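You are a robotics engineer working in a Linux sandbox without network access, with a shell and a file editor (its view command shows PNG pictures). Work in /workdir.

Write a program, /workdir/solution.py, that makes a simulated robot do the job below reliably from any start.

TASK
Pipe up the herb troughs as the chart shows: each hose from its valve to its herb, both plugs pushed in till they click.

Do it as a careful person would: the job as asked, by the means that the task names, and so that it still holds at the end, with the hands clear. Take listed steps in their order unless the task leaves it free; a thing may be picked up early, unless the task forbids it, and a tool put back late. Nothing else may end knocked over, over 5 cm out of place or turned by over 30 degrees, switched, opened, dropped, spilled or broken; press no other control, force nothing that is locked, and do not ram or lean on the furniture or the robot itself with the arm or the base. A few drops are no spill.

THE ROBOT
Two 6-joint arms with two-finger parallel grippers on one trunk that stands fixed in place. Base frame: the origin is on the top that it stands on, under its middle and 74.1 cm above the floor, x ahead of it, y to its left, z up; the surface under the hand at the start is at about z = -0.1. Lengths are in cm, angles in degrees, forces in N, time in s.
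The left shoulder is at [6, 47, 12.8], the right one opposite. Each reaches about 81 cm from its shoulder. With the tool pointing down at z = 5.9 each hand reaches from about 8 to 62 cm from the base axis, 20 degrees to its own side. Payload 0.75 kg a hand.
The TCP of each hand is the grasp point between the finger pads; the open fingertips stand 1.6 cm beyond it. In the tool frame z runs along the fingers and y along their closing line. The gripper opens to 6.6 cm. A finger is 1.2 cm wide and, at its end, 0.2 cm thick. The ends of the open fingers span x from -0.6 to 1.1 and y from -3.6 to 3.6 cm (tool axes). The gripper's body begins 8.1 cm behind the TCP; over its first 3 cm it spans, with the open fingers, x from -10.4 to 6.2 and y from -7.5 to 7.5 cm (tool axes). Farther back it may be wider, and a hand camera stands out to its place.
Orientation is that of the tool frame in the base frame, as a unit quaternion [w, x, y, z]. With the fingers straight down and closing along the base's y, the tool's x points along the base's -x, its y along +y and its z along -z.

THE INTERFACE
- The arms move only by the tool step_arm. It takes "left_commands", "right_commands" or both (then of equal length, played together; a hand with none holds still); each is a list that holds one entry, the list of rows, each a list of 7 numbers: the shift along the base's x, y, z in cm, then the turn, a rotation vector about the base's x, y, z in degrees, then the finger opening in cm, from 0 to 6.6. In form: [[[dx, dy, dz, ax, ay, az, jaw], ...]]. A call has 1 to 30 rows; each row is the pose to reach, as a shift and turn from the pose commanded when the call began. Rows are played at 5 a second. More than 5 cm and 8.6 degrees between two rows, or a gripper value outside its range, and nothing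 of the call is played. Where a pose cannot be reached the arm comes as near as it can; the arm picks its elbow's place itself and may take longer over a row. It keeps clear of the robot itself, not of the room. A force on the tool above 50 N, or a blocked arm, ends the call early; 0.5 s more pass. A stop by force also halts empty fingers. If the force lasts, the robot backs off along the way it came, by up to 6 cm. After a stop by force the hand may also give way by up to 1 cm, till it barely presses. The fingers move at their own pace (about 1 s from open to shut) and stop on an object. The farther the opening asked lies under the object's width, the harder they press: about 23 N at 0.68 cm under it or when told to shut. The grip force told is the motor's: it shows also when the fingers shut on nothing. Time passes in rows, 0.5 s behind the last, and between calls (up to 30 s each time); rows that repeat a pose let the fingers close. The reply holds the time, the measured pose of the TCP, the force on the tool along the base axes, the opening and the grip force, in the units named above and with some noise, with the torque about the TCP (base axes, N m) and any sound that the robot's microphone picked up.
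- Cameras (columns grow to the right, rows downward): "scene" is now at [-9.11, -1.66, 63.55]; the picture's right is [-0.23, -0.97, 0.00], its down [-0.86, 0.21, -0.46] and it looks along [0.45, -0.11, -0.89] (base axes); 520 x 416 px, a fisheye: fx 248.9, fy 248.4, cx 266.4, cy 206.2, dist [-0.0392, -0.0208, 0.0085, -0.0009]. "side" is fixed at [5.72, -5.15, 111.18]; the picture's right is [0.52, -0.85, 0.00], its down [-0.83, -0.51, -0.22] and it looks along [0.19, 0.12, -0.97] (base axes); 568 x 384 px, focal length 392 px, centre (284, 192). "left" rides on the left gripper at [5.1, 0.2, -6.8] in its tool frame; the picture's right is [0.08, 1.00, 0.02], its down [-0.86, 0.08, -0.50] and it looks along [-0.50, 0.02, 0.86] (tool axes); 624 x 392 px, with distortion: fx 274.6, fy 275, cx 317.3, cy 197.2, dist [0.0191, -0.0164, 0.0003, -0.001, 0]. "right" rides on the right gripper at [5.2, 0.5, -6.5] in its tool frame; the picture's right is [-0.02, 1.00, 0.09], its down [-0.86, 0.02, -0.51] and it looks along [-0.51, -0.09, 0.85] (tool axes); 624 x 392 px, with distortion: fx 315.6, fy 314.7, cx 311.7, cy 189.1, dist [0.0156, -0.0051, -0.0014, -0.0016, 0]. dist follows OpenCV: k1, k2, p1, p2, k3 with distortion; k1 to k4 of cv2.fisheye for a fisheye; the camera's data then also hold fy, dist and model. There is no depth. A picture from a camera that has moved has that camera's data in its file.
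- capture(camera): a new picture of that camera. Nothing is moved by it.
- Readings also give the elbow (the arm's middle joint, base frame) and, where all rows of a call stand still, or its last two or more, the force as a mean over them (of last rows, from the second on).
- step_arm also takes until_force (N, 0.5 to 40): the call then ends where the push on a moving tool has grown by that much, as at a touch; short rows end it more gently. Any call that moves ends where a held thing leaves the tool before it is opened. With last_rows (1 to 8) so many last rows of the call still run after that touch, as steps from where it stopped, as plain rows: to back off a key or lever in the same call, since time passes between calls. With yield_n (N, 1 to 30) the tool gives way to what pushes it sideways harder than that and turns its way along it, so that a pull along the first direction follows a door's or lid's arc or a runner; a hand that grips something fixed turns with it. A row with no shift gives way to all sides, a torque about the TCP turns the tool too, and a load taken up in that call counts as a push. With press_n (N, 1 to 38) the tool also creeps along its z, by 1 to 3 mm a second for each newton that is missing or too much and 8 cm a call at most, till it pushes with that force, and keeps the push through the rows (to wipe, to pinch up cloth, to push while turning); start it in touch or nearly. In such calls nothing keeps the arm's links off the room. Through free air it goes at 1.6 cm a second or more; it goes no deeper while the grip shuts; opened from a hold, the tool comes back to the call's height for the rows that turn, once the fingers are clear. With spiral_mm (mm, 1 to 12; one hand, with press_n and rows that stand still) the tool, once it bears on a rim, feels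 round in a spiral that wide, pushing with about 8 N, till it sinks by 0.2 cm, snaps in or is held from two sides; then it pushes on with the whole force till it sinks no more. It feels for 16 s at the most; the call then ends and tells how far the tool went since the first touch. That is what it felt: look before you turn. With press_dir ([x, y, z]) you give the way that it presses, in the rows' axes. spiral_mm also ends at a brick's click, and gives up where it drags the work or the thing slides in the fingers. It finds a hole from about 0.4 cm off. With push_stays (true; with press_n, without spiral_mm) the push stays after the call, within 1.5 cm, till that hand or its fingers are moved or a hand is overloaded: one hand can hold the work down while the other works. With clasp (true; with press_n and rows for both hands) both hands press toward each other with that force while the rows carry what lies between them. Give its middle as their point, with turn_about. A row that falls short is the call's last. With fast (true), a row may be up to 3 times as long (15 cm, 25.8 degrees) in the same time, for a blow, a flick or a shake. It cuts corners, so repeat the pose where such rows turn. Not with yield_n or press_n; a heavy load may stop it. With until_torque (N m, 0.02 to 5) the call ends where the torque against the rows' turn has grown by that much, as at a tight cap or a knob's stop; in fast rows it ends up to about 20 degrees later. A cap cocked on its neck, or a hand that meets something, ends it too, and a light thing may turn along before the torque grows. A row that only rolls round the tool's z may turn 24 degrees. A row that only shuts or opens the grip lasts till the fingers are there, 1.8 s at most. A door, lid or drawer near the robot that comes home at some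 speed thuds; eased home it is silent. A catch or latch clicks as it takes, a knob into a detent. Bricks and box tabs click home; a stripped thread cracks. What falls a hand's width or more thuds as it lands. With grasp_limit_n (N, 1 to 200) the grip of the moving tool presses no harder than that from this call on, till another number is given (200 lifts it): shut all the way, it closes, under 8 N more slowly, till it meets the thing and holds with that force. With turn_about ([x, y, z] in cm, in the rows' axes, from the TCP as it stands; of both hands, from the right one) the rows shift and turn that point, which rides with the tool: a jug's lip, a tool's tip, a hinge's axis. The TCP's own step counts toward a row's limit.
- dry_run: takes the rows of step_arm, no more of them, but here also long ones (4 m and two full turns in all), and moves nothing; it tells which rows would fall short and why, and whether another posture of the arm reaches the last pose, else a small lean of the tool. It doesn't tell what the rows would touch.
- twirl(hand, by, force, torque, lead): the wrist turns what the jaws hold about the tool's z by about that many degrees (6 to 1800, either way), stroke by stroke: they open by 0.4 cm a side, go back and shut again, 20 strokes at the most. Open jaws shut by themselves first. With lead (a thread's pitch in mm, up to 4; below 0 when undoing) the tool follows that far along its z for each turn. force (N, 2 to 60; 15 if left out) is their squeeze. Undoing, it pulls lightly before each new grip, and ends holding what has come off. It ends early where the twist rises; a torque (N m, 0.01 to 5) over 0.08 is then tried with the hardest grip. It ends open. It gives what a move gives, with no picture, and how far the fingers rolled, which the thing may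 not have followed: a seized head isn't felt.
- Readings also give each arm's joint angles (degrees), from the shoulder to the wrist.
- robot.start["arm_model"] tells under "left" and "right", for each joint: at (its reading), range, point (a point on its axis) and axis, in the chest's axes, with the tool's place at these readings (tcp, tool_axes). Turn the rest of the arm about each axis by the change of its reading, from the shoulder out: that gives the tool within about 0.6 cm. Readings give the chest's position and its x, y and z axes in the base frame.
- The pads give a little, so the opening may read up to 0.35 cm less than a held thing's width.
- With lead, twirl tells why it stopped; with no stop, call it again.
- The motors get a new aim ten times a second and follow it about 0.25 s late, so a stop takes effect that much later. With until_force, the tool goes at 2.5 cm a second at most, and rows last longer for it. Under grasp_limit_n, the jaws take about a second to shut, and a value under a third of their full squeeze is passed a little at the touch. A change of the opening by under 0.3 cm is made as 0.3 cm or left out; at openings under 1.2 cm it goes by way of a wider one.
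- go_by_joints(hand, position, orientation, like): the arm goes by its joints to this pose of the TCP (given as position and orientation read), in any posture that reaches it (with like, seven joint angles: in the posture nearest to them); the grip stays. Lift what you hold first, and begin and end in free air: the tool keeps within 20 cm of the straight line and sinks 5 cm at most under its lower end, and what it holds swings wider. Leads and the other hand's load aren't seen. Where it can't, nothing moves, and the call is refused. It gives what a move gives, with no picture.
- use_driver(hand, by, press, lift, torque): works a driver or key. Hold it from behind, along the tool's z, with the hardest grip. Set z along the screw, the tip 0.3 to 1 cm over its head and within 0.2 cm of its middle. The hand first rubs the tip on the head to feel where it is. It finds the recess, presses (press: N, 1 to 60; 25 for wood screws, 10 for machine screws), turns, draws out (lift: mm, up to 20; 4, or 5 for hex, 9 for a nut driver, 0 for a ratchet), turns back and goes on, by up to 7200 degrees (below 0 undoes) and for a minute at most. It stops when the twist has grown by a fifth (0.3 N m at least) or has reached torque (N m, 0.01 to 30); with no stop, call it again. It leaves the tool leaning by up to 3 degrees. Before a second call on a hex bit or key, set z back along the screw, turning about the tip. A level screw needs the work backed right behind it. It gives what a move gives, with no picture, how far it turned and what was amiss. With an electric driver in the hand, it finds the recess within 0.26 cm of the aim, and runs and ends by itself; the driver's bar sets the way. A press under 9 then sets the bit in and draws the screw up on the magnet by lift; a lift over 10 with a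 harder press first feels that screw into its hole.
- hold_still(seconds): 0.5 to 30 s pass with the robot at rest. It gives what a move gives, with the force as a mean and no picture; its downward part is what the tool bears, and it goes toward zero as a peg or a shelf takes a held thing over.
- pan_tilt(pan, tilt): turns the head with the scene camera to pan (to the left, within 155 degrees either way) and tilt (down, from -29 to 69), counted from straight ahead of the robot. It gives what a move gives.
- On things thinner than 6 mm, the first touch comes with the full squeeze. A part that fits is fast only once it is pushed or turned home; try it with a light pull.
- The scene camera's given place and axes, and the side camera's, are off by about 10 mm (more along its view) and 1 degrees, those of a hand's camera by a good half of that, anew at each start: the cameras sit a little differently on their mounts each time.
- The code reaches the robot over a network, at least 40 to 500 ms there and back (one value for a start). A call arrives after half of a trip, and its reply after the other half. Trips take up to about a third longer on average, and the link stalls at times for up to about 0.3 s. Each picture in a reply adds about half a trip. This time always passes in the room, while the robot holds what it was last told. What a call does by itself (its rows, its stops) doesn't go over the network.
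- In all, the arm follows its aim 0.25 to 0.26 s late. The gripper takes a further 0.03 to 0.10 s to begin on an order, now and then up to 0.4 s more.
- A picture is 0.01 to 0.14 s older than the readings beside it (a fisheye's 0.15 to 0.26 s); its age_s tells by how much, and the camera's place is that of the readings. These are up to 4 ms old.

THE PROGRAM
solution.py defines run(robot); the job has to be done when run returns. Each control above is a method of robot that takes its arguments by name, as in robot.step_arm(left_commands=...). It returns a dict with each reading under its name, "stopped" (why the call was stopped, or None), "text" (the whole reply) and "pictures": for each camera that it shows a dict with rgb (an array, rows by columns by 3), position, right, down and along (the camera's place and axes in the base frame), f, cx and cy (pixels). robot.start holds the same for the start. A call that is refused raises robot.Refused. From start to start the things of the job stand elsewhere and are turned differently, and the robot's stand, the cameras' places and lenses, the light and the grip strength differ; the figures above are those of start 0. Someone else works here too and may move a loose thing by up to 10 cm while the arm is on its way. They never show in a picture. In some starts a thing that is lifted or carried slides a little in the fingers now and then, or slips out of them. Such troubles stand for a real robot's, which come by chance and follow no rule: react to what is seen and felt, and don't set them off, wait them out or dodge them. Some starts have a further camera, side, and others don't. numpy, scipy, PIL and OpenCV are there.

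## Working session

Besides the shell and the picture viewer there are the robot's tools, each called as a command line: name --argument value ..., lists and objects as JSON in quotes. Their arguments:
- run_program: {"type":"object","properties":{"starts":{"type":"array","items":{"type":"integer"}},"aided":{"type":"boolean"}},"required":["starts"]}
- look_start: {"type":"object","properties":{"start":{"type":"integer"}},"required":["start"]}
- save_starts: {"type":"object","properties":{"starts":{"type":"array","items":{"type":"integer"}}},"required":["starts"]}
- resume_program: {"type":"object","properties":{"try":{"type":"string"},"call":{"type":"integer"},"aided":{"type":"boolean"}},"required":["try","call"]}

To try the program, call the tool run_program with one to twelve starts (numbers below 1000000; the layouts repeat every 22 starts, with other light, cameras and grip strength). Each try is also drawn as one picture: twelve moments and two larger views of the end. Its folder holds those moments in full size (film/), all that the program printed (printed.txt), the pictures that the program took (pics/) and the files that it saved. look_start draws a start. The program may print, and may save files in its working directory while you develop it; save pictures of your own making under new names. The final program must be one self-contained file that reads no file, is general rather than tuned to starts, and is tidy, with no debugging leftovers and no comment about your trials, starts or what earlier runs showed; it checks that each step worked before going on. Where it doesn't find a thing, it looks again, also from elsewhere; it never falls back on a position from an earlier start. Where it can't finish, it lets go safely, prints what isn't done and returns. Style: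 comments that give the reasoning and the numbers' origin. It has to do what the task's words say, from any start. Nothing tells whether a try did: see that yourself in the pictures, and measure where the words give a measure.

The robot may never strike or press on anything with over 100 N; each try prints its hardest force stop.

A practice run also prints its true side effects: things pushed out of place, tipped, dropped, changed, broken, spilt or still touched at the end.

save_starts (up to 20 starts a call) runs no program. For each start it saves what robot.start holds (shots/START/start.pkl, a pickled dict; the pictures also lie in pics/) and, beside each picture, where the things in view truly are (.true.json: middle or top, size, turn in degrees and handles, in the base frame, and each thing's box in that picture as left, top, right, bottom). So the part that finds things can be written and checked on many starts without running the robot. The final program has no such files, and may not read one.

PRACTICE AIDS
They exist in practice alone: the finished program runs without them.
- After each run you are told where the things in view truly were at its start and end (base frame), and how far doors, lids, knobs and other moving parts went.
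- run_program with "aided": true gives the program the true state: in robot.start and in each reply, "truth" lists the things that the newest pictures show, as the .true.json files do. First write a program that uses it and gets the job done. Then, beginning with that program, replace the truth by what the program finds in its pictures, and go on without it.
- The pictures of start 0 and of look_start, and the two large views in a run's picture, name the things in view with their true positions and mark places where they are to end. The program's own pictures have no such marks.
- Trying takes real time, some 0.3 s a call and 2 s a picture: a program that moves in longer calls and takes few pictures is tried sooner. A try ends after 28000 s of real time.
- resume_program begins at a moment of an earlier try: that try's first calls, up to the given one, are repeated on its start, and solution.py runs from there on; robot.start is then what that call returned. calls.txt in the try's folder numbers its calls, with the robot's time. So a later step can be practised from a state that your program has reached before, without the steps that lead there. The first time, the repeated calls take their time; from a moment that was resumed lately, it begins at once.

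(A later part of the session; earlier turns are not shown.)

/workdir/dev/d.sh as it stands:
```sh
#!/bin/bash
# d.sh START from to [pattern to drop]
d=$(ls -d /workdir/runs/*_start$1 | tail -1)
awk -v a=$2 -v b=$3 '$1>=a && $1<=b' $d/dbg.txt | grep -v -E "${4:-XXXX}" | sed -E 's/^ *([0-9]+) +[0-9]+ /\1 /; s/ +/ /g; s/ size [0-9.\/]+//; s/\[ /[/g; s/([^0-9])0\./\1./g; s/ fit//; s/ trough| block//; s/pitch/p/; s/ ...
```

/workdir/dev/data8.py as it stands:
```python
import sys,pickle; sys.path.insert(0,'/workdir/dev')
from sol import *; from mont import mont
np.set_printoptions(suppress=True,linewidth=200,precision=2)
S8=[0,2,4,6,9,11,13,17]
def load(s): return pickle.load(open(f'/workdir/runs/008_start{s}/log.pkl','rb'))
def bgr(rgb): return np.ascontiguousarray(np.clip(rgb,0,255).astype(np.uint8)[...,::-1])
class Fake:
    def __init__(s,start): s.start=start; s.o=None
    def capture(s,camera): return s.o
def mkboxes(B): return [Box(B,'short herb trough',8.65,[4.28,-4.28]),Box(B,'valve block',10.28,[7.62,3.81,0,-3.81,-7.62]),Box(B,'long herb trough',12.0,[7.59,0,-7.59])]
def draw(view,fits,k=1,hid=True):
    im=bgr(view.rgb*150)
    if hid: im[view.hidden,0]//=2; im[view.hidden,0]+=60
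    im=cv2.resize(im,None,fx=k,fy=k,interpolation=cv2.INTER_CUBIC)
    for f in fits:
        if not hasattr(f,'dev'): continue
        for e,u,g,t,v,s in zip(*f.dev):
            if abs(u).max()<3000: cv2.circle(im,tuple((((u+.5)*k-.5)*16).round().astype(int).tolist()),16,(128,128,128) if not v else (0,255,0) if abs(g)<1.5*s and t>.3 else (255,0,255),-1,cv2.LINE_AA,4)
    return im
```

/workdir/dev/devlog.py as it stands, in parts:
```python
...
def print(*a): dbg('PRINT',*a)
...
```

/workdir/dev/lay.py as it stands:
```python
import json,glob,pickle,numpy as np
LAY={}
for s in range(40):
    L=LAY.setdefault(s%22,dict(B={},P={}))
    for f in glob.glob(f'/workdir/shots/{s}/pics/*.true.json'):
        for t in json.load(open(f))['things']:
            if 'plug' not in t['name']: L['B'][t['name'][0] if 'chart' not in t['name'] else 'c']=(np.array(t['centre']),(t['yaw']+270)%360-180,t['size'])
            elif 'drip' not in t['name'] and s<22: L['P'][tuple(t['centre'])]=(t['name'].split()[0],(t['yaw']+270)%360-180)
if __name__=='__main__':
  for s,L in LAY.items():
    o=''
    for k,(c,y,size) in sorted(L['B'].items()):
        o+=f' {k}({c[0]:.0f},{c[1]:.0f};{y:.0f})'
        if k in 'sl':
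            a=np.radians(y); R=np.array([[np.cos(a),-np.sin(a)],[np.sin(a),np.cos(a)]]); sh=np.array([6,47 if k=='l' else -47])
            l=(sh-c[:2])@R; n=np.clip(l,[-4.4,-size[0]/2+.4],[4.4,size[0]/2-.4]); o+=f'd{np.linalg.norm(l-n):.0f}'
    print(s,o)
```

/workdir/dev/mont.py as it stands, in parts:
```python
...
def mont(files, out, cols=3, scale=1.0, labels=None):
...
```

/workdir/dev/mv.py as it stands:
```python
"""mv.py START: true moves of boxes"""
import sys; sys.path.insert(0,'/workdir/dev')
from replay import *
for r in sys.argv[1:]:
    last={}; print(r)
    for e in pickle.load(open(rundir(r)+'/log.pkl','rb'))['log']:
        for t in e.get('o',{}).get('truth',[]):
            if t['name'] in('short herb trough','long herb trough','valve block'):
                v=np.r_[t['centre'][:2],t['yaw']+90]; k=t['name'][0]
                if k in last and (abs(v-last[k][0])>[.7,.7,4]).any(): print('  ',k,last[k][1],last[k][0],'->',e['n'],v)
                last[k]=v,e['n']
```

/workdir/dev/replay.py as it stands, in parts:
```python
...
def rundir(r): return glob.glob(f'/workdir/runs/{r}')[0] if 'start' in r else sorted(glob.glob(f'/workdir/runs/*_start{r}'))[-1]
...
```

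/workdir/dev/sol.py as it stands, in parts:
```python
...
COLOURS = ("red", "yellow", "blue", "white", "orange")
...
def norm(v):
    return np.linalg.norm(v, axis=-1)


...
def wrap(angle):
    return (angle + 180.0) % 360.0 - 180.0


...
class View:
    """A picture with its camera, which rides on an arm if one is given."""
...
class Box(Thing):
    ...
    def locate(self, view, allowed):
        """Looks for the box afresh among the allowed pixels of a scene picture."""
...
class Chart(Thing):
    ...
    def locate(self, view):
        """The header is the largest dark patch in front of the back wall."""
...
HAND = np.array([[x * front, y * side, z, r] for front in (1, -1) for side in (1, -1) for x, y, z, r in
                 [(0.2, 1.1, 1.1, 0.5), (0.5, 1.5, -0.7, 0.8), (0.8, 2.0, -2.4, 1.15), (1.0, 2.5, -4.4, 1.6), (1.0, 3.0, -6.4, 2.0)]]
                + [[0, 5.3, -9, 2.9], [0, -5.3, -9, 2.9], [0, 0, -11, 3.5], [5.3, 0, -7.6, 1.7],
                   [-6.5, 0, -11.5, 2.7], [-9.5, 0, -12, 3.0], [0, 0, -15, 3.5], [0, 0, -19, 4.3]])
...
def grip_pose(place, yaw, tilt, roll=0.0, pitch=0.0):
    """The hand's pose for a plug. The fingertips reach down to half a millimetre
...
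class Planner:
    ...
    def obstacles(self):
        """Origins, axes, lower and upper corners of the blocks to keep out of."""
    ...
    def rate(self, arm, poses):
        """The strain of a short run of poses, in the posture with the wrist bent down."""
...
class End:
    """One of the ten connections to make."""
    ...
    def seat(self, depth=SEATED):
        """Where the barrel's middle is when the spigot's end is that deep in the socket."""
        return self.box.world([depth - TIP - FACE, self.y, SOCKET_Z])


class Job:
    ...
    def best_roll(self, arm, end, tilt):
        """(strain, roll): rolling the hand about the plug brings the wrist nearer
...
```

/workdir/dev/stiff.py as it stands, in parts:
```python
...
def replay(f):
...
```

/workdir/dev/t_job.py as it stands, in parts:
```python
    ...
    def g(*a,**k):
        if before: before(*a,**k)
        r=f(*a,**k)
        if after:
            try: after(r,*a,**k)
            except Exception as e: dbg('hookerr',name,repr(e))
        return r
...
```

View /workdir/runs/023_start39/film.png

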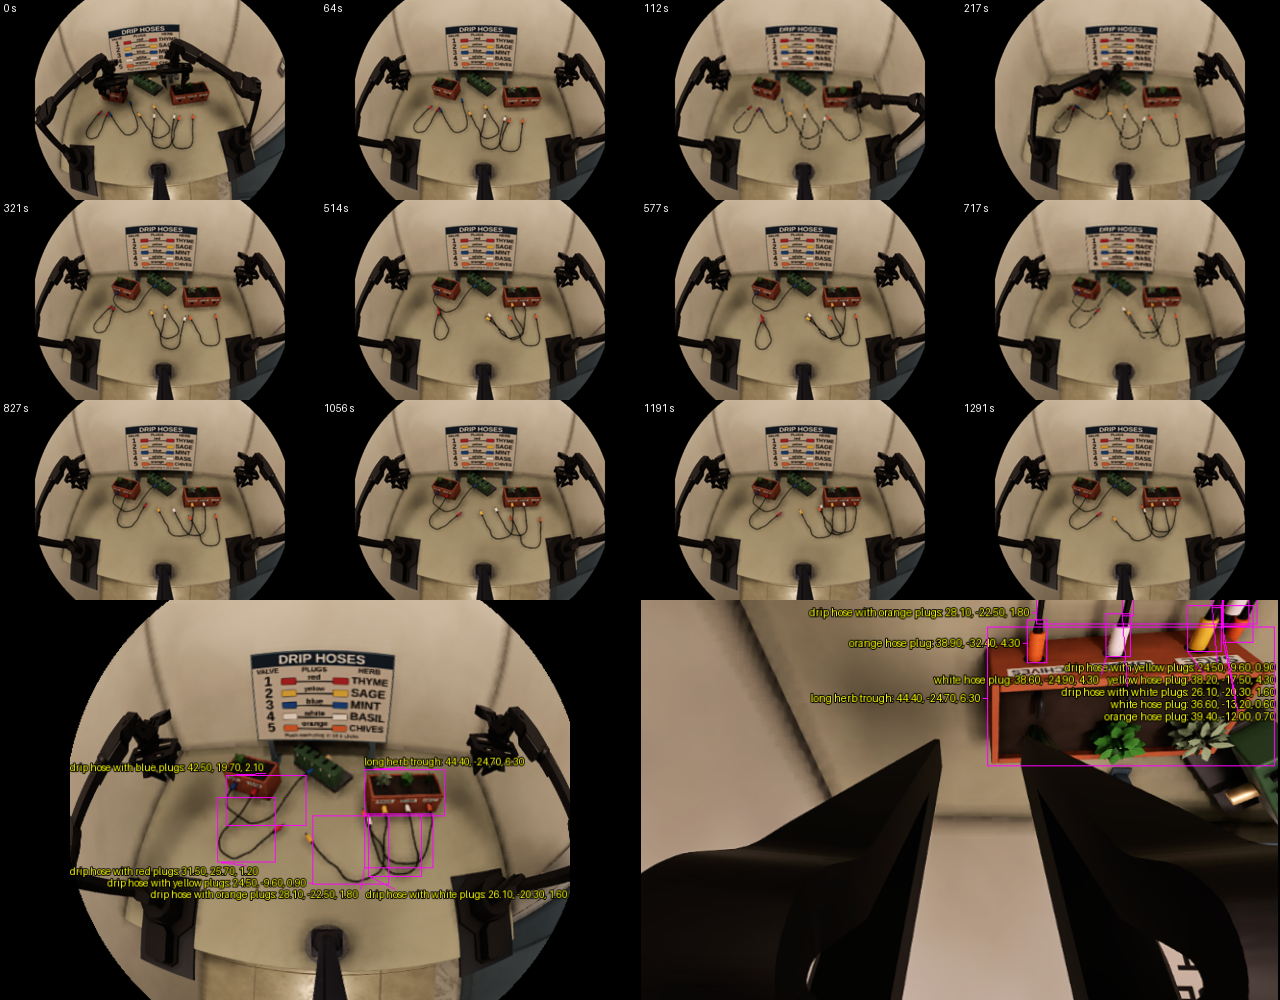

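```bash
cd /workdir && python3 dev/lay.py; cat > dev/fake.py <<'E'
import sys,time; sys.path.insert(0,'/workdir/dev')
from data8 import *; from lay import LAY
def job(s):
    rb=Fake(pickle.load(open(f'/workdir/shots/{s}/start.pkl','rb'))); J=Job(rb); L=LAY[s%22]['B']; b=J.belief
    for box in J.boxes: c,y,size=L[box.name[0]]; b.x[box.pose]=[c[0],c[1],y]
    b.x[b.room]=[-.4,L['l'][2][0]/24.]
    b.x[J.chart.pose]=[*CH.get(s%22,(57.5,0)),12.6,0]
    l,sh,v=J.boxes
    J.ends=[End(c,v,y) for c,y in zip(COLOURS,v.sockets)]+[End(c,*e) for c,e in zip(COLOURS,[(sh,-4.28),(l,7.59),(sh,4.28),(l,0.),(l,-7.59)])]
    return J
CH={}
E
python3 - <<'E'
import sys; sys.path.insert(0,'dev')
from fake import *
for s in range(22):
    rb=Fake(pickle.load(open(f'/workdir/shots/{s}/start.pkl','rb'))); J=Job(rb)
    v=View(rb.start['pictures']['scene'],J.belief,J.head); ok=J.chart.locate(v)
    print(s,ok,J.belief.x[J.chart.pose].round(1),end=' | ')
E
for s in 22 28 31 33 35 39; do grep -m1 Chart runs/023_start$s/dbg.txt; done
```

```text
0  s(43,21;-61)d68
1  s(45,28;4)d76
2  l(52,-29;-11)d77
3  l(51,-27;-9)d75 s(47,27;-14)d76
4  s(48,25;27)d75
5  l(49,-25;42)d72 s(49,24;6)d73
6  s(55,24;-25)d77 v(52,-0;-5)
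7  l(53,-18;-13)d70 s(50,30;-27)d80
8  s(53,22;1)d74 v(51,-0;4)
9  l(51,-32;20)d79 s(53,23;9)d76
10  l(52,-26;23)d74
11  v(50,2;-24)
12  l(45,-32;10)d75 v(51,-2;1)
13  s(44,27;-2)d74
14  v(48,-2;-12)
15  l(48,-20;31)d68
16  s(50,25;3)d75 v(48,-3;2)
17  l(44,-25;2)d69 s(52,24;-20)d76
18  v(49,3;4)
19  l(51,-23;-20)d73
20  v(47,1;8)
21  s(57,26;-30)d81
0 True [53.9  2.5 12.7  2. ] | 1 False [32.3 -8.6 12.6  0. ] | 2 False [ 36.6 -22.3  12.6   0. ] | 3 True [60.9  1.4 12.6  1.6] | 4 True [58.6  1.9 12.6  1.3] | 5 True [59.  -1.2 12.6 -0.6] | 6 True [61.6 -2.2 12.6 -3. ] | 7 True [61.5  5.4 12.6  3.1] | 8 True [59.1  3.8 12.6  4.2] | 9 True [62.  -1.5 12.6 -3.3] | 10 True [61.9  1.8 12.5 -1.6] | 11 True [56.9  1.2 12.5  0.1] | 12 False [ 52.  -20.   12.6   0. ] | 13 True [49.6  4.5 12.6  0.6] | 14 True [59.5 -0.2 12.6  1.6] | 15 True [54.8  2.6 12.6  2.8] | 16 True [56.7  4.6 12.6 -1.3] | 17 True [61.2  3.  12.6 -1.7] | 18 True [57.6 11.  12.6  5. ] | 19 False [33.9 20.8 12.6  0. ] | 20 True [56.4 -2.8 12.6  1.3] | 21 True [60.  -3.3 12.6 -5.2] |   21    28       fit p5 Chart ok 0.91/160 z0.6 
  21    32       fit p5 Chart ok 0.89/160 z1.0 
  21    28       fit p5 Chart ok 0.86/160 z2.9 
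  21    27       fit p5 Chart ok 0.89/160 z1.8 
  21    26       fit p5 Chart ok 0.89/160 z2.1 
  21    27       fit p5 Chart ok 0.85/160 z0.8 
```

```bash
cd /workdir && cat > dev/fake.py <<'E'
import sys,time,glob,os; sys.path.insert(0,'/workdir/dev')
from data8 import *
def layouts():
    f='/workdir/dev/layouts.pkl'; LY=pickle.load(open(f,'rb')) if os.path.exists(f) else {}
    for d in sorted(glob.glob('/workdir/runs/*_start*')):
        s=int(d.split('start')[-1])%22
        if s in LY or int(d.split('/')[-1][:3])<21 or not os.path.exists(d+'/log.pkl'): continue
        B={}
        for e in pickle.load(open(d+'/log.pkl','rb'))['log'][:50]:
            for t in e.get('o',{}).get('truth',[]):
                if t['name'] in('short herb trough','long herb trough','valve block'): B[t['name'][0]]=(t['centre'],wrap(t['yaw']+90),t['size'])
        if len(B)==3: LY[s]=B
    pickle.dump(LY,open(f,'wb')); return LY
LY=layouts()
CH={0:(53.9,2.5),2:(60,0),3:(60.9,1.4),4:(58.6,1.9),5:(59,-1.2),6:(61.6,-2.2),7:(61.5,5.4),8:(59.1,3.8),9:(62,-1.5),10:(61.9,1.8),11:(56.9,1.2),13:(49.6,4.5),14:(59.5,0),15:(54.8,2.6),16:(56.7,4.6),17:(61.2,3),18:(57.6,11),20:(56.4,-2.8),21:(60,-3.3)}
def job(s):
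    rb=Fake(pickle.load(open(f'/workdir/shots/{s}/start.pkl','rb'))); J=Job(rb); L=LY[s%22]; b=J.belief
    for box in J.boxes: c,y,size=L[box.name[0]]; b.x[box.pose]=[c[0],c[1],y]
    b.x[b.room]=[-.4,L['l'][2][0]/24.]
    b.x[J.chart.pose]=[*CH.get(s%22,(57.5,0)),12.6,0]
    l,sh,v=J.boxes
    J.ends=[End(c,v,y) for c,y in zip(COLOURS,v.sockets)]+[End(c,*e) for c,e in zip(COLOURS,[(sh,-4.28),(l,7.59),(sh,4.28),(l,0.),(l,-7.59)])]
    return J
E
cat > dev/o_reach.py <<'E'
from fake import *
for s in sorted(LY):
    if sys.argv[1:] and str(s) not in sys.argv: continue
    J=job(s); print(s,*[f'{k}({c[0]:.0f},{c[1]:.0f};{y:.0f})' for k,(c,y,_) in LY[s].items()],CH.get(s))
    o='   '
    for e in J.ends:
        r=sorted((round(st+((t-35)/14)**2,1),a.name[0],t,ro) for a in J.arms for t in (7,14,21,28,35,42,49,56,63) for st,ro in [J.best_roll(a,e,t)])
        o+=f' {e.colour[0]}{e.box.name[0]}:'+('%s/%s%d/%d'%r[0] if r[0][0]<1e9 else 'NONE')+f'[{sum(x[0]<1e9 for x in r)}]'
    print(o)
E
cd dev; python3 o_reach.py
```

```text
0 v(47,-1;-18) l(47,-28;29) s(43,21;-61) (53.9, 2.5)
    rv:1.9/l28/30[3] yv:0.4/l28/10[15] bv:0.0/l35/0[15] wv:0.0/l35/0[14] ov:0.0/r35/0[15] rs:0.4/l28/-10[7] yl:0.2/r28/0[7] bs:0.2/l35/-10[7] wl:0.2/r28/0[7] ol:0.4/r28/0[7]
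2 l(52,-29;-11) s(54,24;8) v(54,0;0) (60, 0)
    rv:0.0/l35/0[13] yv:0.2/l35/-10[14] bv:0.4/l42/-10[14] wv:0.2/r35/10[14] ov:0.0/r35/0[13] rs:0.0/l35/0[7] yl:0.0/r35/0[7] bs:0.2/l35/10[7] wl:0.2/r35/-10[7] ol:0.2/r35/-10[7]
4 v(50,-2;5) s(48,25;27) l(52,-30;-15) (58.6, 1.9)
    rv:0.0/l35/0[15] yv:0.2/l35/-10[14] bv:0.0/r35/0[14] wv:0.0/r35/0[15] ov:0.0/r35/0[8] rs:0.0/l35/0[7] yl:0.4/r42/10[7] bs:0.0/l35/0[7] wl:0.0/r35/0[7] ol:0.2/r35/-10[7]
6 v(52,-0;-5) l(55,-30;-61) s(55,24;-25) (61.6, -2.2)
    rv:0.0/l35/0[12] yv:0.0/l35/0[14] bv:0.2/l35/-10[14] wv:0.2/r35/10[14] ov:0.0/r35/0[15] rs:0.1/l35/0[7] yl:NONE[0] bs:0.1/l35/0[7] wl:0.2/r35/10[7] ol:0.0/r35/0[7]
9 l(51,-32;20) v(59,-3;13) s(53,23;9) (62, -1.5)
    rv:1.0/l42/-20[14] yv:0.7/r35/10[14] bv:0.2/r35/10[7] wv:0.2/r35/-10[7] ov:1.6/r35/-30[7] rs:0.0/l35/0[7] yl:0.2/r28/0[7] bs:0.2/l35/10[7] wl:0.2/r28/0[7] ol:0.3/r28/0[7]
11 v(50,2;-24) s(50,27;1) l(55,-23;52) (56.9, 1.2)
    rv:1.0/l42/20[7] yv:0.2/l35/10[8] bv:0.0/l35/0[13] wv:0.0/l35/0[15] ov:0.0/l35/0[15] rs:0.2/l35/10[7] yl:0.3/r28/0[7] bs:0.3/l35/10[7] wl:0.2/r28/0[7] ol:0.0/r35/0[7]
13 v(43,6;9) s(44,27;-2) l(49,-22;53) (49.6, 4.5)
    rv:0.0/l35/0[15] yv:0.0/l35/0[15] bv:0.0/l35/0[15] wv:0.0/r35/0[14] ov:0.0/r35/0[15] rs:0.2/l35/10[7] yl:0.4/r28/0[7] bs:0.4/l28/10[7] wl:0.2/r35/10[7] ol:0.2/r28/0[7]
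17 l(44,-25;2) s(52,24;-20) v(58,1;-44) (61.2, 3)
    rv:NONE[0] yv:1.0/l28/20[3] bv:0.4/l28/10[6] wv:0.2/l28/0[7] ov:0.0/l35/0[7] rs:0.2/l28/0[7] yl:0.0/r35/0[7] bs:0.2/l28/0[7] wl:0.2/r35/-10[7] ol:0.4/r28/-10[7]
```

```bash
cd /workdir/dev && cat > x.py <<'E'
from fake import *
for s,k,ai in ((6,6,1),(17,0,0),(17,1,0),(0,0,0)):
    J=job(s); e=J.ends[k]; arm=J.arms[ai]; P=J.planner; O=P.obstacles(); print(s,e,e.seat())
    for t in (7,14,21,28,35,49):
        o=f'{t:3d}'
        for roll in range(-60,61,15):
            p,r=grip_pose(e.seat(),e.box.yaw,t,roll)
            pts=p+HAND[:,:3]@r.T
            local=np.einsum("nbi,bij->nbj",pts[:,None]-O[0],O[1]); g=norm(local-np.clip(local,O[2],O[3]))-HAND[:,3:]
            i,j=np.unravel_index(g.argmin(),g.shape)
            o+=f' {g.min():4.1f}b{i:2d}o{j:2d}'+(' ' if P.rate(arm,[(p,r)])<1e9 else '*')
        print(o)
E
python3 x.py
```

```text
6 the yellow plug at the long trough [ 58.59 -20.83   4.28]
  7 -4.3b27o 0* -4.3b27o 0* -4.3b27o 0* -2.9b20o 0* -2.9b20o 0* -1.3b20o 0* -1.0b19o 7* -2.7b24o 9* -2.8b25o10*
 14 -4.3b27o 0* -4.3b27o 0* -4.3b27o 0* -2.9b20o 0* -2.9b20o 0* -0.8b20o 0* -0.3b24o 9* -2.5b24o 9* -3.0b25o10*
 21 -4.3b27o 0* -4.3b27o 0* -4.3b27o 0* -3.0b25o 0* -2.9b20o 0* -0.4b20o 0*  0.3b24o 9  -1.4b25o 9* -3.0b25o10*
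 28 -4.3b27o 0* -4.3b27o 0* -3.3b27o 0* -3.0b25o 0* -2.4b20o 0* -0.1b20o 0*  0.4b10o 7  -1.0b25o 9* -2.4b25o10*
 35 -4.3b27o 0* -4.3b27o 0* -3.0b25o 0* -2.6b20o 0* -2.0b20o 0*  0.2b20o 0   0.5b15o 7   0.3b25o 9  -0.4b25o10*
 49 -3.7b27o 0* -3.0b25o 0* -3.0b25o 0* -0.8b20o 0* -1.2b20o 0*  0.4b20o 0   0.6b10o 7   0.6b15o 7   0.6b10o 7 
17 the red plug at the valve block [59.46 10.24  4.1 ]
  7 -4.3b27o 0* -4.3b27o 0* -4.3b27o 0* -3.0b25o 0* -3.0b25o 0* -3.0b25o 0* -1.7b25o 0* -1.0b19o14* -1.4b24o16*
 14 -3.7b27o 0* -4.3b27o 0* -4.3b27o 0* -3.0b25o 0* -3.0b25o 0* -2.1b25o 0* -0.1b18o14* -0.1b18o14* -1.1b24o16*
 21 -3.5b26o 0* -4.3b27o 0* -3.0b25o 0* -3.0b25o 0* -3.0b25o 0* -0.5b25o 0*  0.3b23o11   0.4b10o14  -0.9b24o16*
 28 -3.5b26o 0* -3.5b27o 0* -3.0b25o 0* -3.0b25o 0* -1.7b20o 0* -1.2b23o11* -0.6b23o11*  0.4b23o11  -0.2b25o16*
 35 -3.0b25o 0* -3.0b25o 0* -3.0b25o 0* -3.0b25o 0* -1.7b23o11* -1.7b23o11* -1.3b23o11* -0.5b23o11*  0.1b23o11 
 49 -4.3b27o12* -4.1b27o12* -3.2b26o13* -2.4b22o13* -3.3b22o13* -1.9b26o13* -1.7b23o11* -1.7b23o11* -1.7b23o11*
17 the yellow plug at the valve block [56.87  7.56  4.1 ]
  7 -4.3b27o 0* -4.3b27o 0* -3.7b27o 0* -3.0b25o 0* -3.0b25o 0* -1.1b25o 0* -0.8b18o14* -1.0b19o14* -1.4b24o16*
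 14 -4.3b27o 0* -4.3b27o 0* -3.0b25o 0* -3.0b25o 0* -2.1b25o 0*  0.0b17o14* -0.1b18o14* -0.1b18o14* -1.1b24o16*
 21 -4.3b27o 0* -3.4b27o 0* -3.0b25o 0* -3.0b25o 0* -0.6b25o 0*  0.4b10o14   0.4b15o14   0.4b10o14  -0.9b24o16*
 28 -4.2b27o 0* -3.0b25o 0* -3.0b25o 0* -2.1b25o 0*  0.5b15o14   0.5b15o14   0.5b10o14   0.5b10o14  -0.0b24o16*
 35 -3.0b25o 0* -3.0b25o 0* -3.0b25o 0* -0.8b22o13*  0.2b23o11   0.5b10o14   0.5b10o14   0.5b10o14   0.5b10o14 
 49 -4.3b27o12* -3.6b27o12* -3.4b26o13* -2.4b26o13* -1.1b 4o11* -1.2b20o13* -0.0b20o13*  0.6b15o14   0.6b10o14 
0 the red plug at the valve block [43.91  7.55  4.12]
  7 -3.6b27o12* -3.0b25o 0* -2.3b25o 0* -1.0b25o 0* -0.4b17o14* -0.4b17o14* -0.8b18o14* -1.0b19o14* -1.4b24o16*
 14 -3.8b27o12* -2.9b20o11* -1.7b20o11* -0.4b20o13*  0.0b17o14   0.0b17o14  -0.1b18o14* -0.1b18o14* -1.1b24o16*
 21 -3.5b22o13* -2.9b20o11* -2.4b20o13* -1.2b20o13*  0.3b20o13   0.4b10o14   0.4b15o14   0.4b10o14  -0.9b24o16*
 28 -3.5b22o13* -3.4b22o13* -2.9b20o13* -2.0b20o13* -0.5b20o13*  0.5b15o14   0.5b10o14   0.5b10o14  -0.3b25o16*
 35 -3.5b22o13* -3.5b22o13* -2.9b20o11* -2.7b20o13* -1.3b20o13*  0.3b20o13   0.5b10o14   0.5b10o14   0.2b25o16 
 49 -3.5b22o11* -3.0b22o13* -2.9b20o11* -2.9b20o13* -2.7b20o13* -1.0b20o13*  0.6b10o14   0.6b10o14   0.6b10o14 
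```

```bash
cd /workdir && for s in 22 28; do grep -E "CANDS|PRINT" runs/023_start$s/dbg.txt | head -22 | sed -E 's/^ *([0-9]+) +[0-9]+ /\1 /' | cut -c1-190; done; cat > dev/scenes.py <<'E'
"""scenes.py START first last [scale]: scene pictures (by round) cropped"""
import sys; sys.path.insert(0,'/workdir/dev')
from replay import *
d=rundir(sys.argv[1]); files=sorted([f for f in glob.glob(d+'/pics/*.png') if '/000_' not in f],key=lambda f:int(f.split('/')[-1].split('_')[0]))
n={e['o']['pic']:e['n'] for e in pickle.load(open(d+'/log.pkl','rb'))['log'] if 'pic' in e.get('o',{})}
sc=[(k+1,f) for k,f in enumerate(files) if 'scene' in f and int(sys.argv[2])<=n[k+1]<=int(sys.argv[3])]
mont([np.uint8(255*(cv2.imread(f)[130:350,110:420]/255.)**.7) for k,f in sc],'/workdir/view/a.png',min(4,len(sc)),float(sys.argv[4]) if sys.argv[4:] else 1.5,[str(n[k]) for k,f in sc])
E
python3 dev/scenes.py 22 0 625
```

```text
48 CANDS yl(38,-13,10) yv(34,-6,10) ov(33,-25,-30) ol(24,-40,-30) bs(26,16,-30) bv(20,6,-50) wv(32,-4,-10) wl(29,-6,-180) rs(41,48,20) rv(45,42,40)
97 CANDS yv(31,-11,40) wv(32,-4,-10) ov(33,-25,-30) ol(24,-40,-30) bs(26,16,-30) bv(20,6,-50) wl(29,-6,10) rs(41,48,20) rv(44,41,40)
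150 CANDS ol(24,-40,-30) bs(26,16,-30) wv(31,-4,90) bv(20,6,-50) ov(33,-25,-30) wl(29,-6,10) rs(41,48,20) rv(44,41,40)
168 PRINT the orange plug at the long trough: the fingers did not shut on the plug alone
173 CANDS bs(26,16,-30) bv(20,6,-50) wv(31,-3,90) ov(33,-25,-30) ol(24,-40,-30) wl(29,-6,10) rs(41,48,20) rv(44,41,40)
232 CANDS bv(24,24,-110) wv(31,-4,90) ov(33,-25,-30) ol(24,-40,-30) wl(29,-6,10) rs(41,48,20) rv(44,41,40)
263 PRINT the blue plug at the valve block: the plug has slid in the fingers
271 CANDS bv(33,13,-160) wv(33,-4,-10) ov(33,-25,-30) ol(24,-40,-30) wl(29,-6,10) rs(41,48,20) rv(45,41,40)
283 PRINT the white plug at the valve block: the right arm stopped in row 5 (right hand): the force on the tool passed its limit at 50 N (the readings are from after the stop); the commanded
286 CANDS bv(33,13,-160) ov(33,-25,-30) ol(24,-40,-30) wl(29,-9,0) wv(31,-4,-10) rs(42,48,20) rv(45,41,40)
341 CANDS bv(33,13,-160) ol(28,-27,-40) wl(29,-9,0) wv(31,-4,-20) rs(41,48,20) rv(45,42,40)
358 PRINT the orange plug at the long trough: the plug has slid in the fingers
365 CANDS bv(33,13,-160) wv(31,-4,-20) ol(39,-28,10) wl(29,-9,-170) rs(41,48,20) rv(44,41,40)
418 CANDS bv(33,13,-160) wl(30,-11,-50) ol(39,-28,10) rs(41,48,20) rv(45,42,40)
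469 CANDS bv(33,13,-160) ol(40,-28,-20) rs(41,48,20) rv(44,41,40)
518 CANDS bv(33,13,-160) rv(40,32,10) ol(40,-28,-20)
612 PRINT the blue plug at the valve block: the plug did not click
619 CANDS rv(39,29,10) bv(34,13,160) ol(39,-28,-20)
621 PRINT the red plug at the valve block: the plug cannot be taken as it lies
623 CANDS rv(39,29,10) bv(34,13,160) ol(39,-28,-20)
625 PRINT the red plug at the valve block: the plug cannot be taken as it lies
627 CANDS bv(34,13,160) ol(39,-28,-20) rv(39,29,10)
48 CANDS yv(44,7,-10) wl(40,-17,30) wv(32,-8,50) ol(31,-30,90) bv(32,7,-20) rv(42,24,10) bs(33,17,20) yl(41,-3,-20) ov(24,-29,90) rs(44,39,10)
97 CANDS yl(42,-4,0) wl(40,-17,30) wv(32,-8,50) ol(31,-30,90) rv(42,24,10) bs(33,17,20) bv(32,7,-10) ov(24,-29,90) rs(44,39,10)
146 CANDS wv(33,-4,70) yl(42,-4,-10) ol(31,-30,90) rv(42,24,10) bs(33,17,20) bv(32,7,-10) ov(24,-29,90) rs(44,39,10)
195 CANDS ol(31,-30,90) rv(42,24,10) yl(42,-4,0) bs(33,17,20) bv(32,7,-10) ov(24,-29,90) rs(44,39,10)
246 CANDS ov(16,-7,140) rv(42,24,10) yl(42,-4,0) bs(33,17,20) bv(32,7,-10) rs(44,39,10)
266 PRINT the orange plug at the valve block: it has to be laid down another way first
273 CANDS yl(42,-4,0) rv(42,24,10) bs(33,17,20) bv(33,7,-180) rs(44,39,10) ov(30,7,120)
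321 CANDS rs(43,35,40) yl(42,-4,0) bs(33,17,20) bv(33,7,-180) ov(30,7,120)
366 CANDS yl(42,-4,0) bs(33,17,20) bv(33,7,-180) ov(30,7,120)
409 CANDS yl(42,-4,0) bv(31,5,-120) ov(29,8,-170)
430 PRINT the blue plug at the valve block: the plug is not to be seen in the fingers
437 CANDS yl(42,-4,-20) ov(29,7,120) bv(46,23,30)
484 CANDS yl(42,-4,-20) bv(46,23,30)
537 CANDS yl(42,-4,-20)
551 PRINT the yellow plug at the long trough: the plug has moved
554 CANDS yl(44,-4,0)
572 PRINT the yellow plug at the long trough: it has to be laid down another way first
579 CANDS yl(37,-13,-20)
581 PRINT the yellow plug at the long trough: the plug is not where it was seen
583 CANDS yl(37,-13,-20)
585 PRINT the yellow plug at the long trough: the plug is not where it was seen
587 CANDS yl(37,-13,-20)
```

View /workdir/view/a.png

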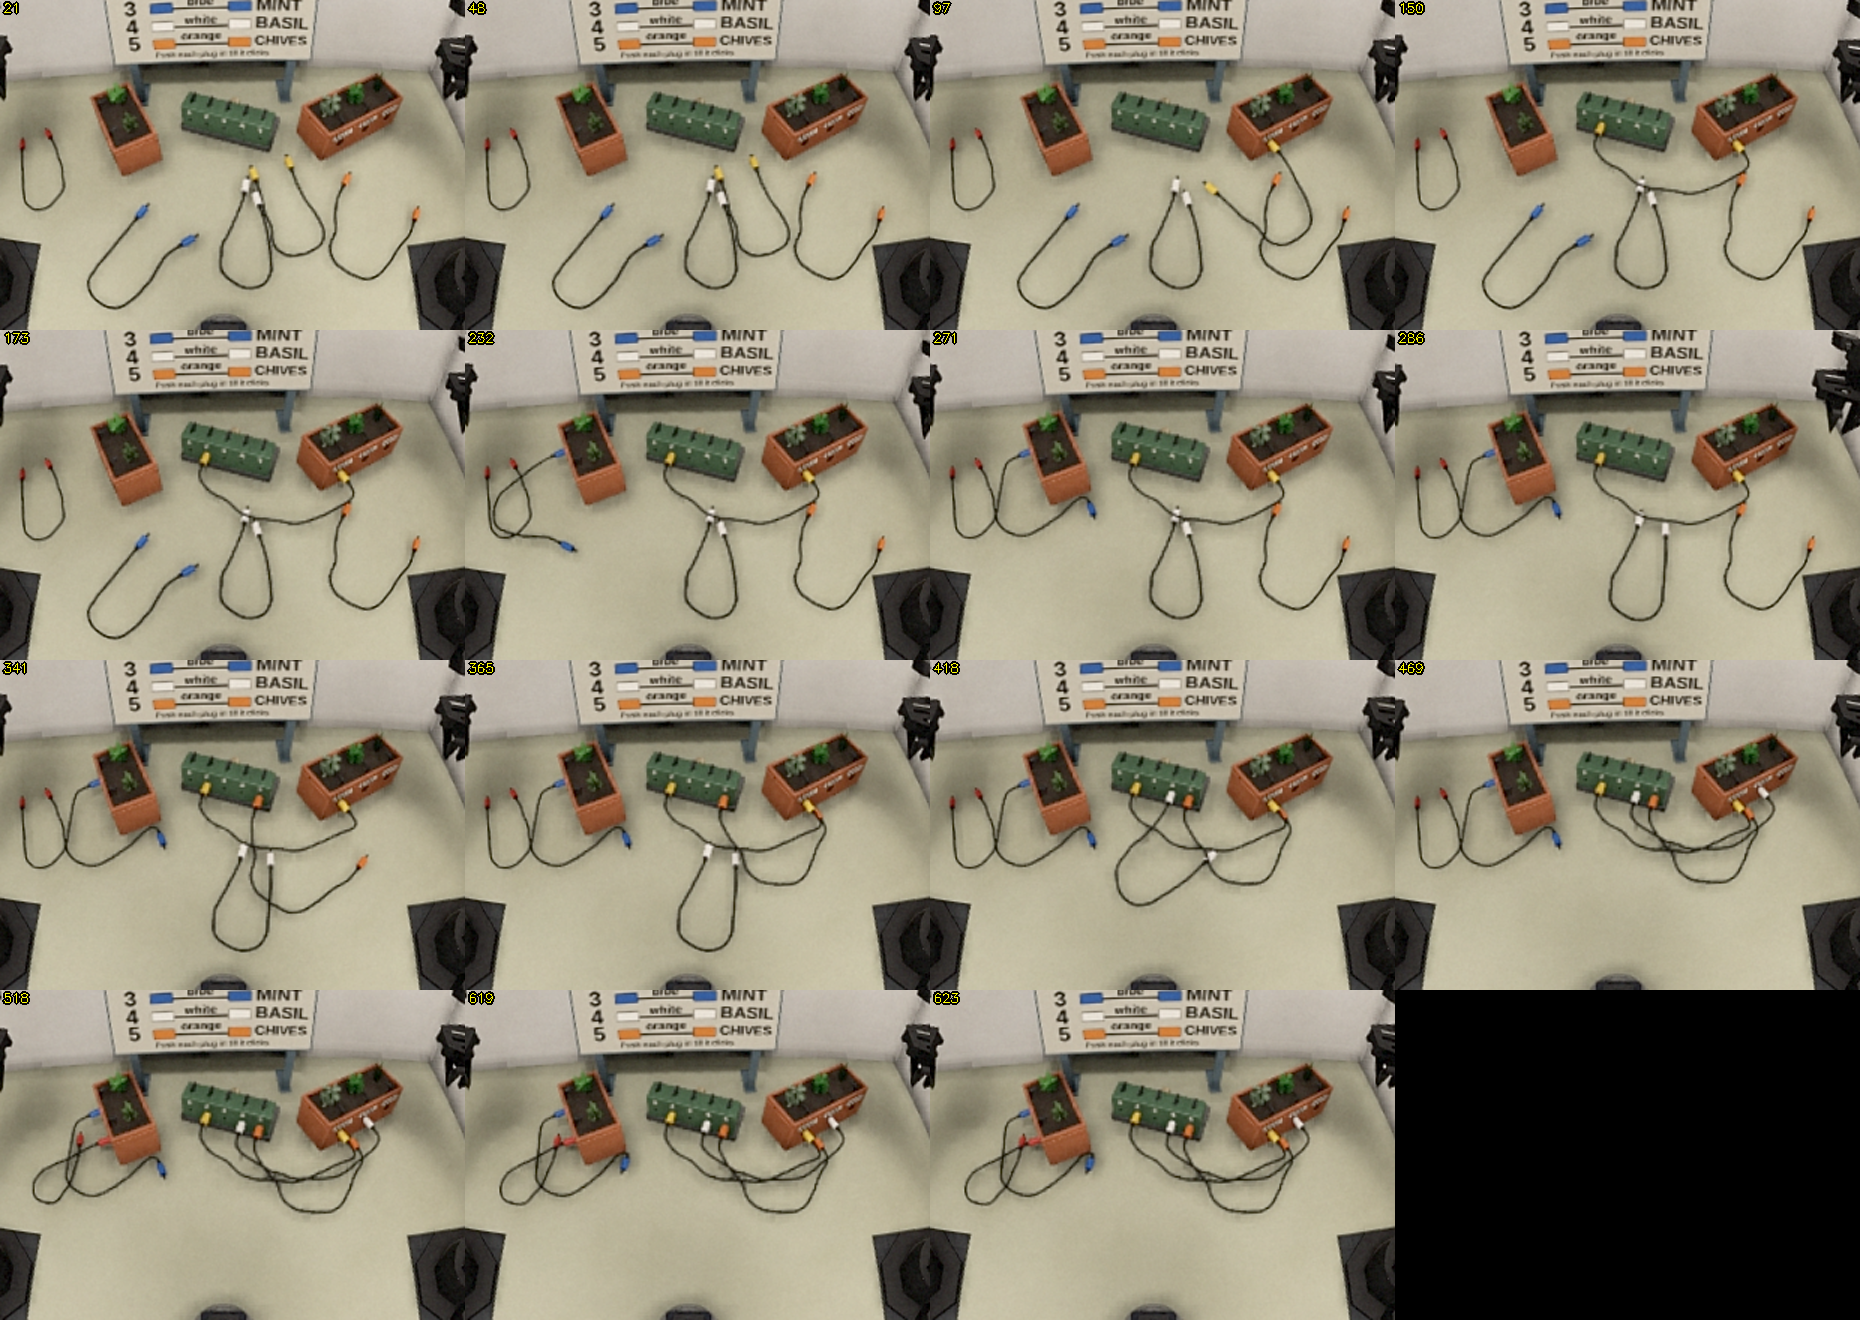

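```bash
cd /workdir && python3 dev/mv.py 22 31 33 35 39; dev/d.sh 22 352 364; echo; dev/d.sh 28 409 436; echo; dev/d.sh 39 340 374 | grep -v "ok .9\|ok 1.0"; echo; dev/d.sh 35 204 220;  dev/d.sh 35 383 396; tail -12 runs/023_start35/dbg.txt | cut -c1-150
```

```text
22
31
33
35
39
352 p131 Plug ok .97/61 z.2 err [.37 .57 .24] y 0 p -1/0
355 p132 Plug ok .87/62 z.3 held [.32 .01 1.07 -.39 -28.31] err [.36 .57 .22] y 1 p -1/0
356 picked 1.27 [.32 .01 1.07 -.39 -28.31]
356 CONNECT the orange plug at the long -7.59
358 p133 Plug NO .57/65 z2.4 held [.32 .01 1.07 -.39 -28.31] err [.79 -.11 .25] y -0 p -1/4
358 p133 Plug ok .68/65 z1.3 held [.2 . .89 -.66 -14.4 ] err [.9 -.11 .25] y -1 p 13/4
358 p133 long ok .95/95 z1.1 err [.65 .23 .06 .43]
358 sight [-4.35 -.01 3.31] true [-4.42 .06 2.63] y 0 p 4
358 PRINT the orange plug at the long: the plug has slid in the fingers
358 LAY DOWN

409 CANDS yl(42,-4,0) bv(31,5,-120) ov(29,8,-170)
411 p152 Plug ok .59/71 z.8 err [-.29 -.45 .26] y 3 p -4/0
411 PICK left blue [30.58 5.32 .86 -111.44 -3.61] 1.50 4.00 42
413 p153 Plug NO .48/58 z2.3 err [-.29 -.45 .26] y 3 p -4/0
413 p153 Plug ok .75/57 z3.4 err [.09 -.46 -.02] y 6 p -18/0
415 p154 Plug ok .78/58 z.9 err [.19 -.41 -.04] y 7 p -19/0
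417 p155 Plug NO .65/55 z.6 err [.19 -.41 -.04] y 7 p -19/0
417 p155 Plug ok .66/56 z.9 err [.33 -.39 .01] y 9 p -16/0
420 p156 Plug NO .47/47 z1.7 err [1.29 -.54 .19] y 12 p -16/-3
420 p156 Plug ok .87/30 z2.1 err [1.65 -.68 .54] y 12 p -22/-3
422 p157 Plug NO .60/35 z1.3 err [1.65 -.68 .54] y 11 p -22/-4
422 p157 Plug ok .48/48 z1.3 err [1.1 -.59 .32] y 9 p -19/-4
424 p158 Plug NO .60/47 z.7 err [1.1 -.59 .32] y 9 p -19/-4
424 p158 Plug ok .68/37 z1.0 err [1.24 -.71 .46] y 12 p -23/-4
427 p159 Plug NO .66/47 z.5 held [.04 . 1.23 . -49.52] err [1.4 -.71 .49] y 9 p -23/-4
427 p159 Plug ok .69/29 z.5 held [-.04 -.03 1.34 .36 -51.89] err [1.51 -.75 .54] y 9 p -25/-4
428 picked 1.41 [-.04 -.03 1.34 .36 -51.89]
428 CONNECT the blue plug at the valve .00
430 p160 Plug NO .65/46 z1.2 held [-.04 -.03 1.34 .36 -51.89] err [1.1 .17 .71] y 15 p 0/21
430 p160 Plug NO .55/55 z1.6 held [-.04 -.03 1.34 .36 -51.89] err [1.1 .17 .71] y 15 p 0/21
430 PRINT the blue plug at the valve: the plug is not to be seen in the fingers
430 LAY DOWN

346 p125 Plug ok .85/61 z.3 held [.21 .01 .99 -.11 -28.25] err [.48 .06 -.04] y -1 p -1/0
347 picked 1.24 [.21 .01 .99 -.11 -28.25]
347 CONNECT the red plug at the short -4.28
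349 p126 Plug NO .75/63 z.2 held [.21 .01 .99 -.11 -28.25] err [.39 -.01 -.12] y -1 p -0/1
349 p126 Plug ok .64/59 z1.7 held [.52 .04 1.12 1.72 -42.09] err [.27 .03 -.32] y 0 p -14/1
349 p126 short ok .87/55 z.7 err [.37 -.39 -.19 -1.32]
349 sight [-4.31 -.21 2.06] true [-4.08 -.17 2.82] y 0 p 1
349 PRINT the red plug at the short: the plug has slid in the fingers
349 LAY DOWN
356 CANDS wv(34,-4,30) ol(31,-32,0) ov(31,-16,20) yv(31,-3,40) rs(39,28,50) rv(36,26,-10)
358 p128 Plug ok .60/72 z.6 err [.33 -.41 -.31] y -1 p 1/1
358 PICK left red [38.59 27.59 .69 26.98 .56] 3.00 5.50 28
360 p129 Plug NO .48/64 z1.0 err [.33 -.41 -.31] y -1 p 1/1
360 p129 Plug ok .59/61 z1.4 err [.88 -.3 -.19] y -1 p -4/1
362 p130 Plug NO .57/61 z.1 err [.88 -.3 -.19] y -1 p -4/1
362 p130 Plug ok .57/61 z.1 err [.83 -.31 -.17] y -1 p -5/1
364 p131 Plug NO .58/60 z.6 err [.88 -.22 -.17] y -1 p -5/1
364 p131 Plug ok .58/60 z.4 err [1.11 -.22 -.21] y -2 p -4/1
367 p132 Plug NO .48/52 z2.1 err [1.07 -.54 -.21] y -6 p -4/1
367 p132 Plug ok .49/51 z.9 err [.93 -.32 -.15] y -1 p -4/1
369 p133 Plug NO .56/57 z1.0 err [.93 -.32 -.15] y -1 p -4/1
369 p133 Plug ok .54/57 z.9 err [.62 -.25 -.08] y -1 p -4/1
371 p134 Plug NO .59/63 z.4 err [.62 -.25 -.08] y -2 p -4/1
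371 p134 Plug ok .60/62 z.4 err [.52 -.24 -.04] y -3 p -5/1
374 p135 Plug NO .44/62 z.4 held [.29 . 1. . -28.54] err [.58 -.19 .11] y -0 p -5/1
374 p135 Plug NO .42/62 z.3 held [.29 . 1. . -28.54] err [.58 -.19 .11] y -0 p -5/1
374 PRINT the red plug at the short: the plug is not to be seen in the fingers
374 LAY DOWN

204 p76 Plug ok .66/71 z.6 err [-.11 -.35 -.38] y -0 p -1/-3
204 PICK right yellow [32.35 -7.54 .7 42.88 -.79] 4.50 6.75 28
206 p77 Plug NO .69/59 z1.3 err [-.11 -.35 -.38] y -0 p -1/-3
206 p77 Plug ok .68/60 z1.4 err [.06 -.19 -.29] y 0 p -7/-3
208 p78 Plug ok .70/60 z.8 err [-.01 -.17 -.25] y -0 p -9/-3
210 p79 Plug NO .57/60 z.6 err [-.01 -.17 -.25] y -0 p -9/-3
210 p79 Plug ok .64/59 z.9 err [-.06 -.16 -.2 ] y -0 p -12/-3
213 p80 Plug NO .40/52 z2.5 err [-2.4 -1.11 -.59] y -12 p -12/0
213 p80 Plug ok .69/32 z4.0 err [-.93 -.08 -.21] y -5 p -15/0
215 p81 Plug NO .39/36 z5.1 err [-2.75 -.48 -.71] y -11 p -15/0
215 p81 Plug ok .64/36 z3.2 err [-1.37 -.02 -.24] y -4 p -14/0
217 p82 Plug NO .60/62 z6.7 err [-2.87 .54 -.63] y -3 p -14/0
217 p82 Plug ok .76/62 z3.0 err [-1.12 -.14 -.23] y -1 p -11/0
219 p83 Plug NO .00/22 z.0 err [-2.59 .6 -.5 ] y -0 p -11/0
219 p83 Plug ok .64/42 z2.6 err [-1.33 -.09 -.25] y -2 p -11/0
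220 PRINT the yellow plug at the valve: the fingers did not shut on the plug alone
220 LAY DOWN
384 p144 Plug NO .58/60 z.7 err [.16 -.18 -.26] y -0 p -5/0
384 p144 Plug ok .60/60 z.4 err [.26 -.12 -.21] y 0 p -5/0
386 p145 Plug NO .60/60 z.7 err [.26 -.12 -.21] y 0 p -5/0
386 p145 Plug ok .61/61 z.4 err [.27 -.11 -.16] y 0 p -6/0
389 p146 Plug NO .02/62 z.4 err [-2.27 .14 -.41] y 1 p -6/0
389 p146 Plug ok .51/51 z4.3 err [-.26 -.09 -.03] y 0 p -7/0
391 p147 Plug NO .02/54 z.1 err [-2.72 .34 -.33] y 6 p -7/0
391 p147 Plug ok .54/39 z4.3 err [-.48 -.05 -.01] y 3 p -10/0
393 p148 Plug NO .02/60 z.2 err [-2.76 .46 -.43] y 8 p -10/0
393 p148 Plug ok .51/37 z4.0 err [-.63 -. -.03] y 4 p -14/0
395 p149 Plug NO .00/60 z.0 err [-3.04 .67 -.61] y 9 p -14/0
395 p149 Plug ok .66/38 z4.2 err [-.79 .02 -.04] y 5 p -16/0
396 PRINT the blue plug at the short: the fingers did not shut on the plug alone
396 LAY DOWN
                ~~~^^^^^^^^^^^^^^^^^^^^^^^^
  File "solution.py", line 525, in __init__
    self.refine()
    ~~~~~~~~~~~^^
  File "solution.py", line 584, in refine
    visible = pixels_at(self.clear, track).min(axis=1) > 0.99
              ~~~~~~~~~^^^^^^^^^^^^^^^^^^^
  File "solution.py", line 425, in pixels_at
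    rows = uv.reshape(uv.shape[0] if uv.ndim > 2 else 1, -1, 2)
ValueError: cannot reshape array of size 0 into shape (0,newaxis,2)

 468   708 END cpu 50.69 pics 175
```

```bash
cd /workdir && cat > dev/multi.sh <<'E'
#!/bin/bash
# multi.sh "START pics.." "START pics.." : stacks replay overlays
cd /workdir; k=0; for a in "$@"; do k=$((k+1)); (sed "s#view/a.png#view/m$k.png#; s#min(2,len(got)) if len(got)<5 else 3#3#" dev/replay.py > dev/_r$k.py; python3 dev/_r$k.py $a; rm dev/_r$k.py) & if [ $((k%2)) = 0 ]; then wait; fi; done; wait
python3 -c "
import cv2,numpy as np
I=[cv2.imread(f'view/m{k+1}.png') for k in range($k)]; w=max(i.shape[1] for i in I)
cv2.imwrite('view/a.png',np.vstack([np.pad(i,((0,0),(0,w-i.shape[1]),(0,0))) for i in I]))"
E
chmod +x dev/multi.sh; dev/multi.sh "39 126 128 131" "35 76 79 80" "35 142 145 146" "28 152 155 156"
```

```text
(no output)
```

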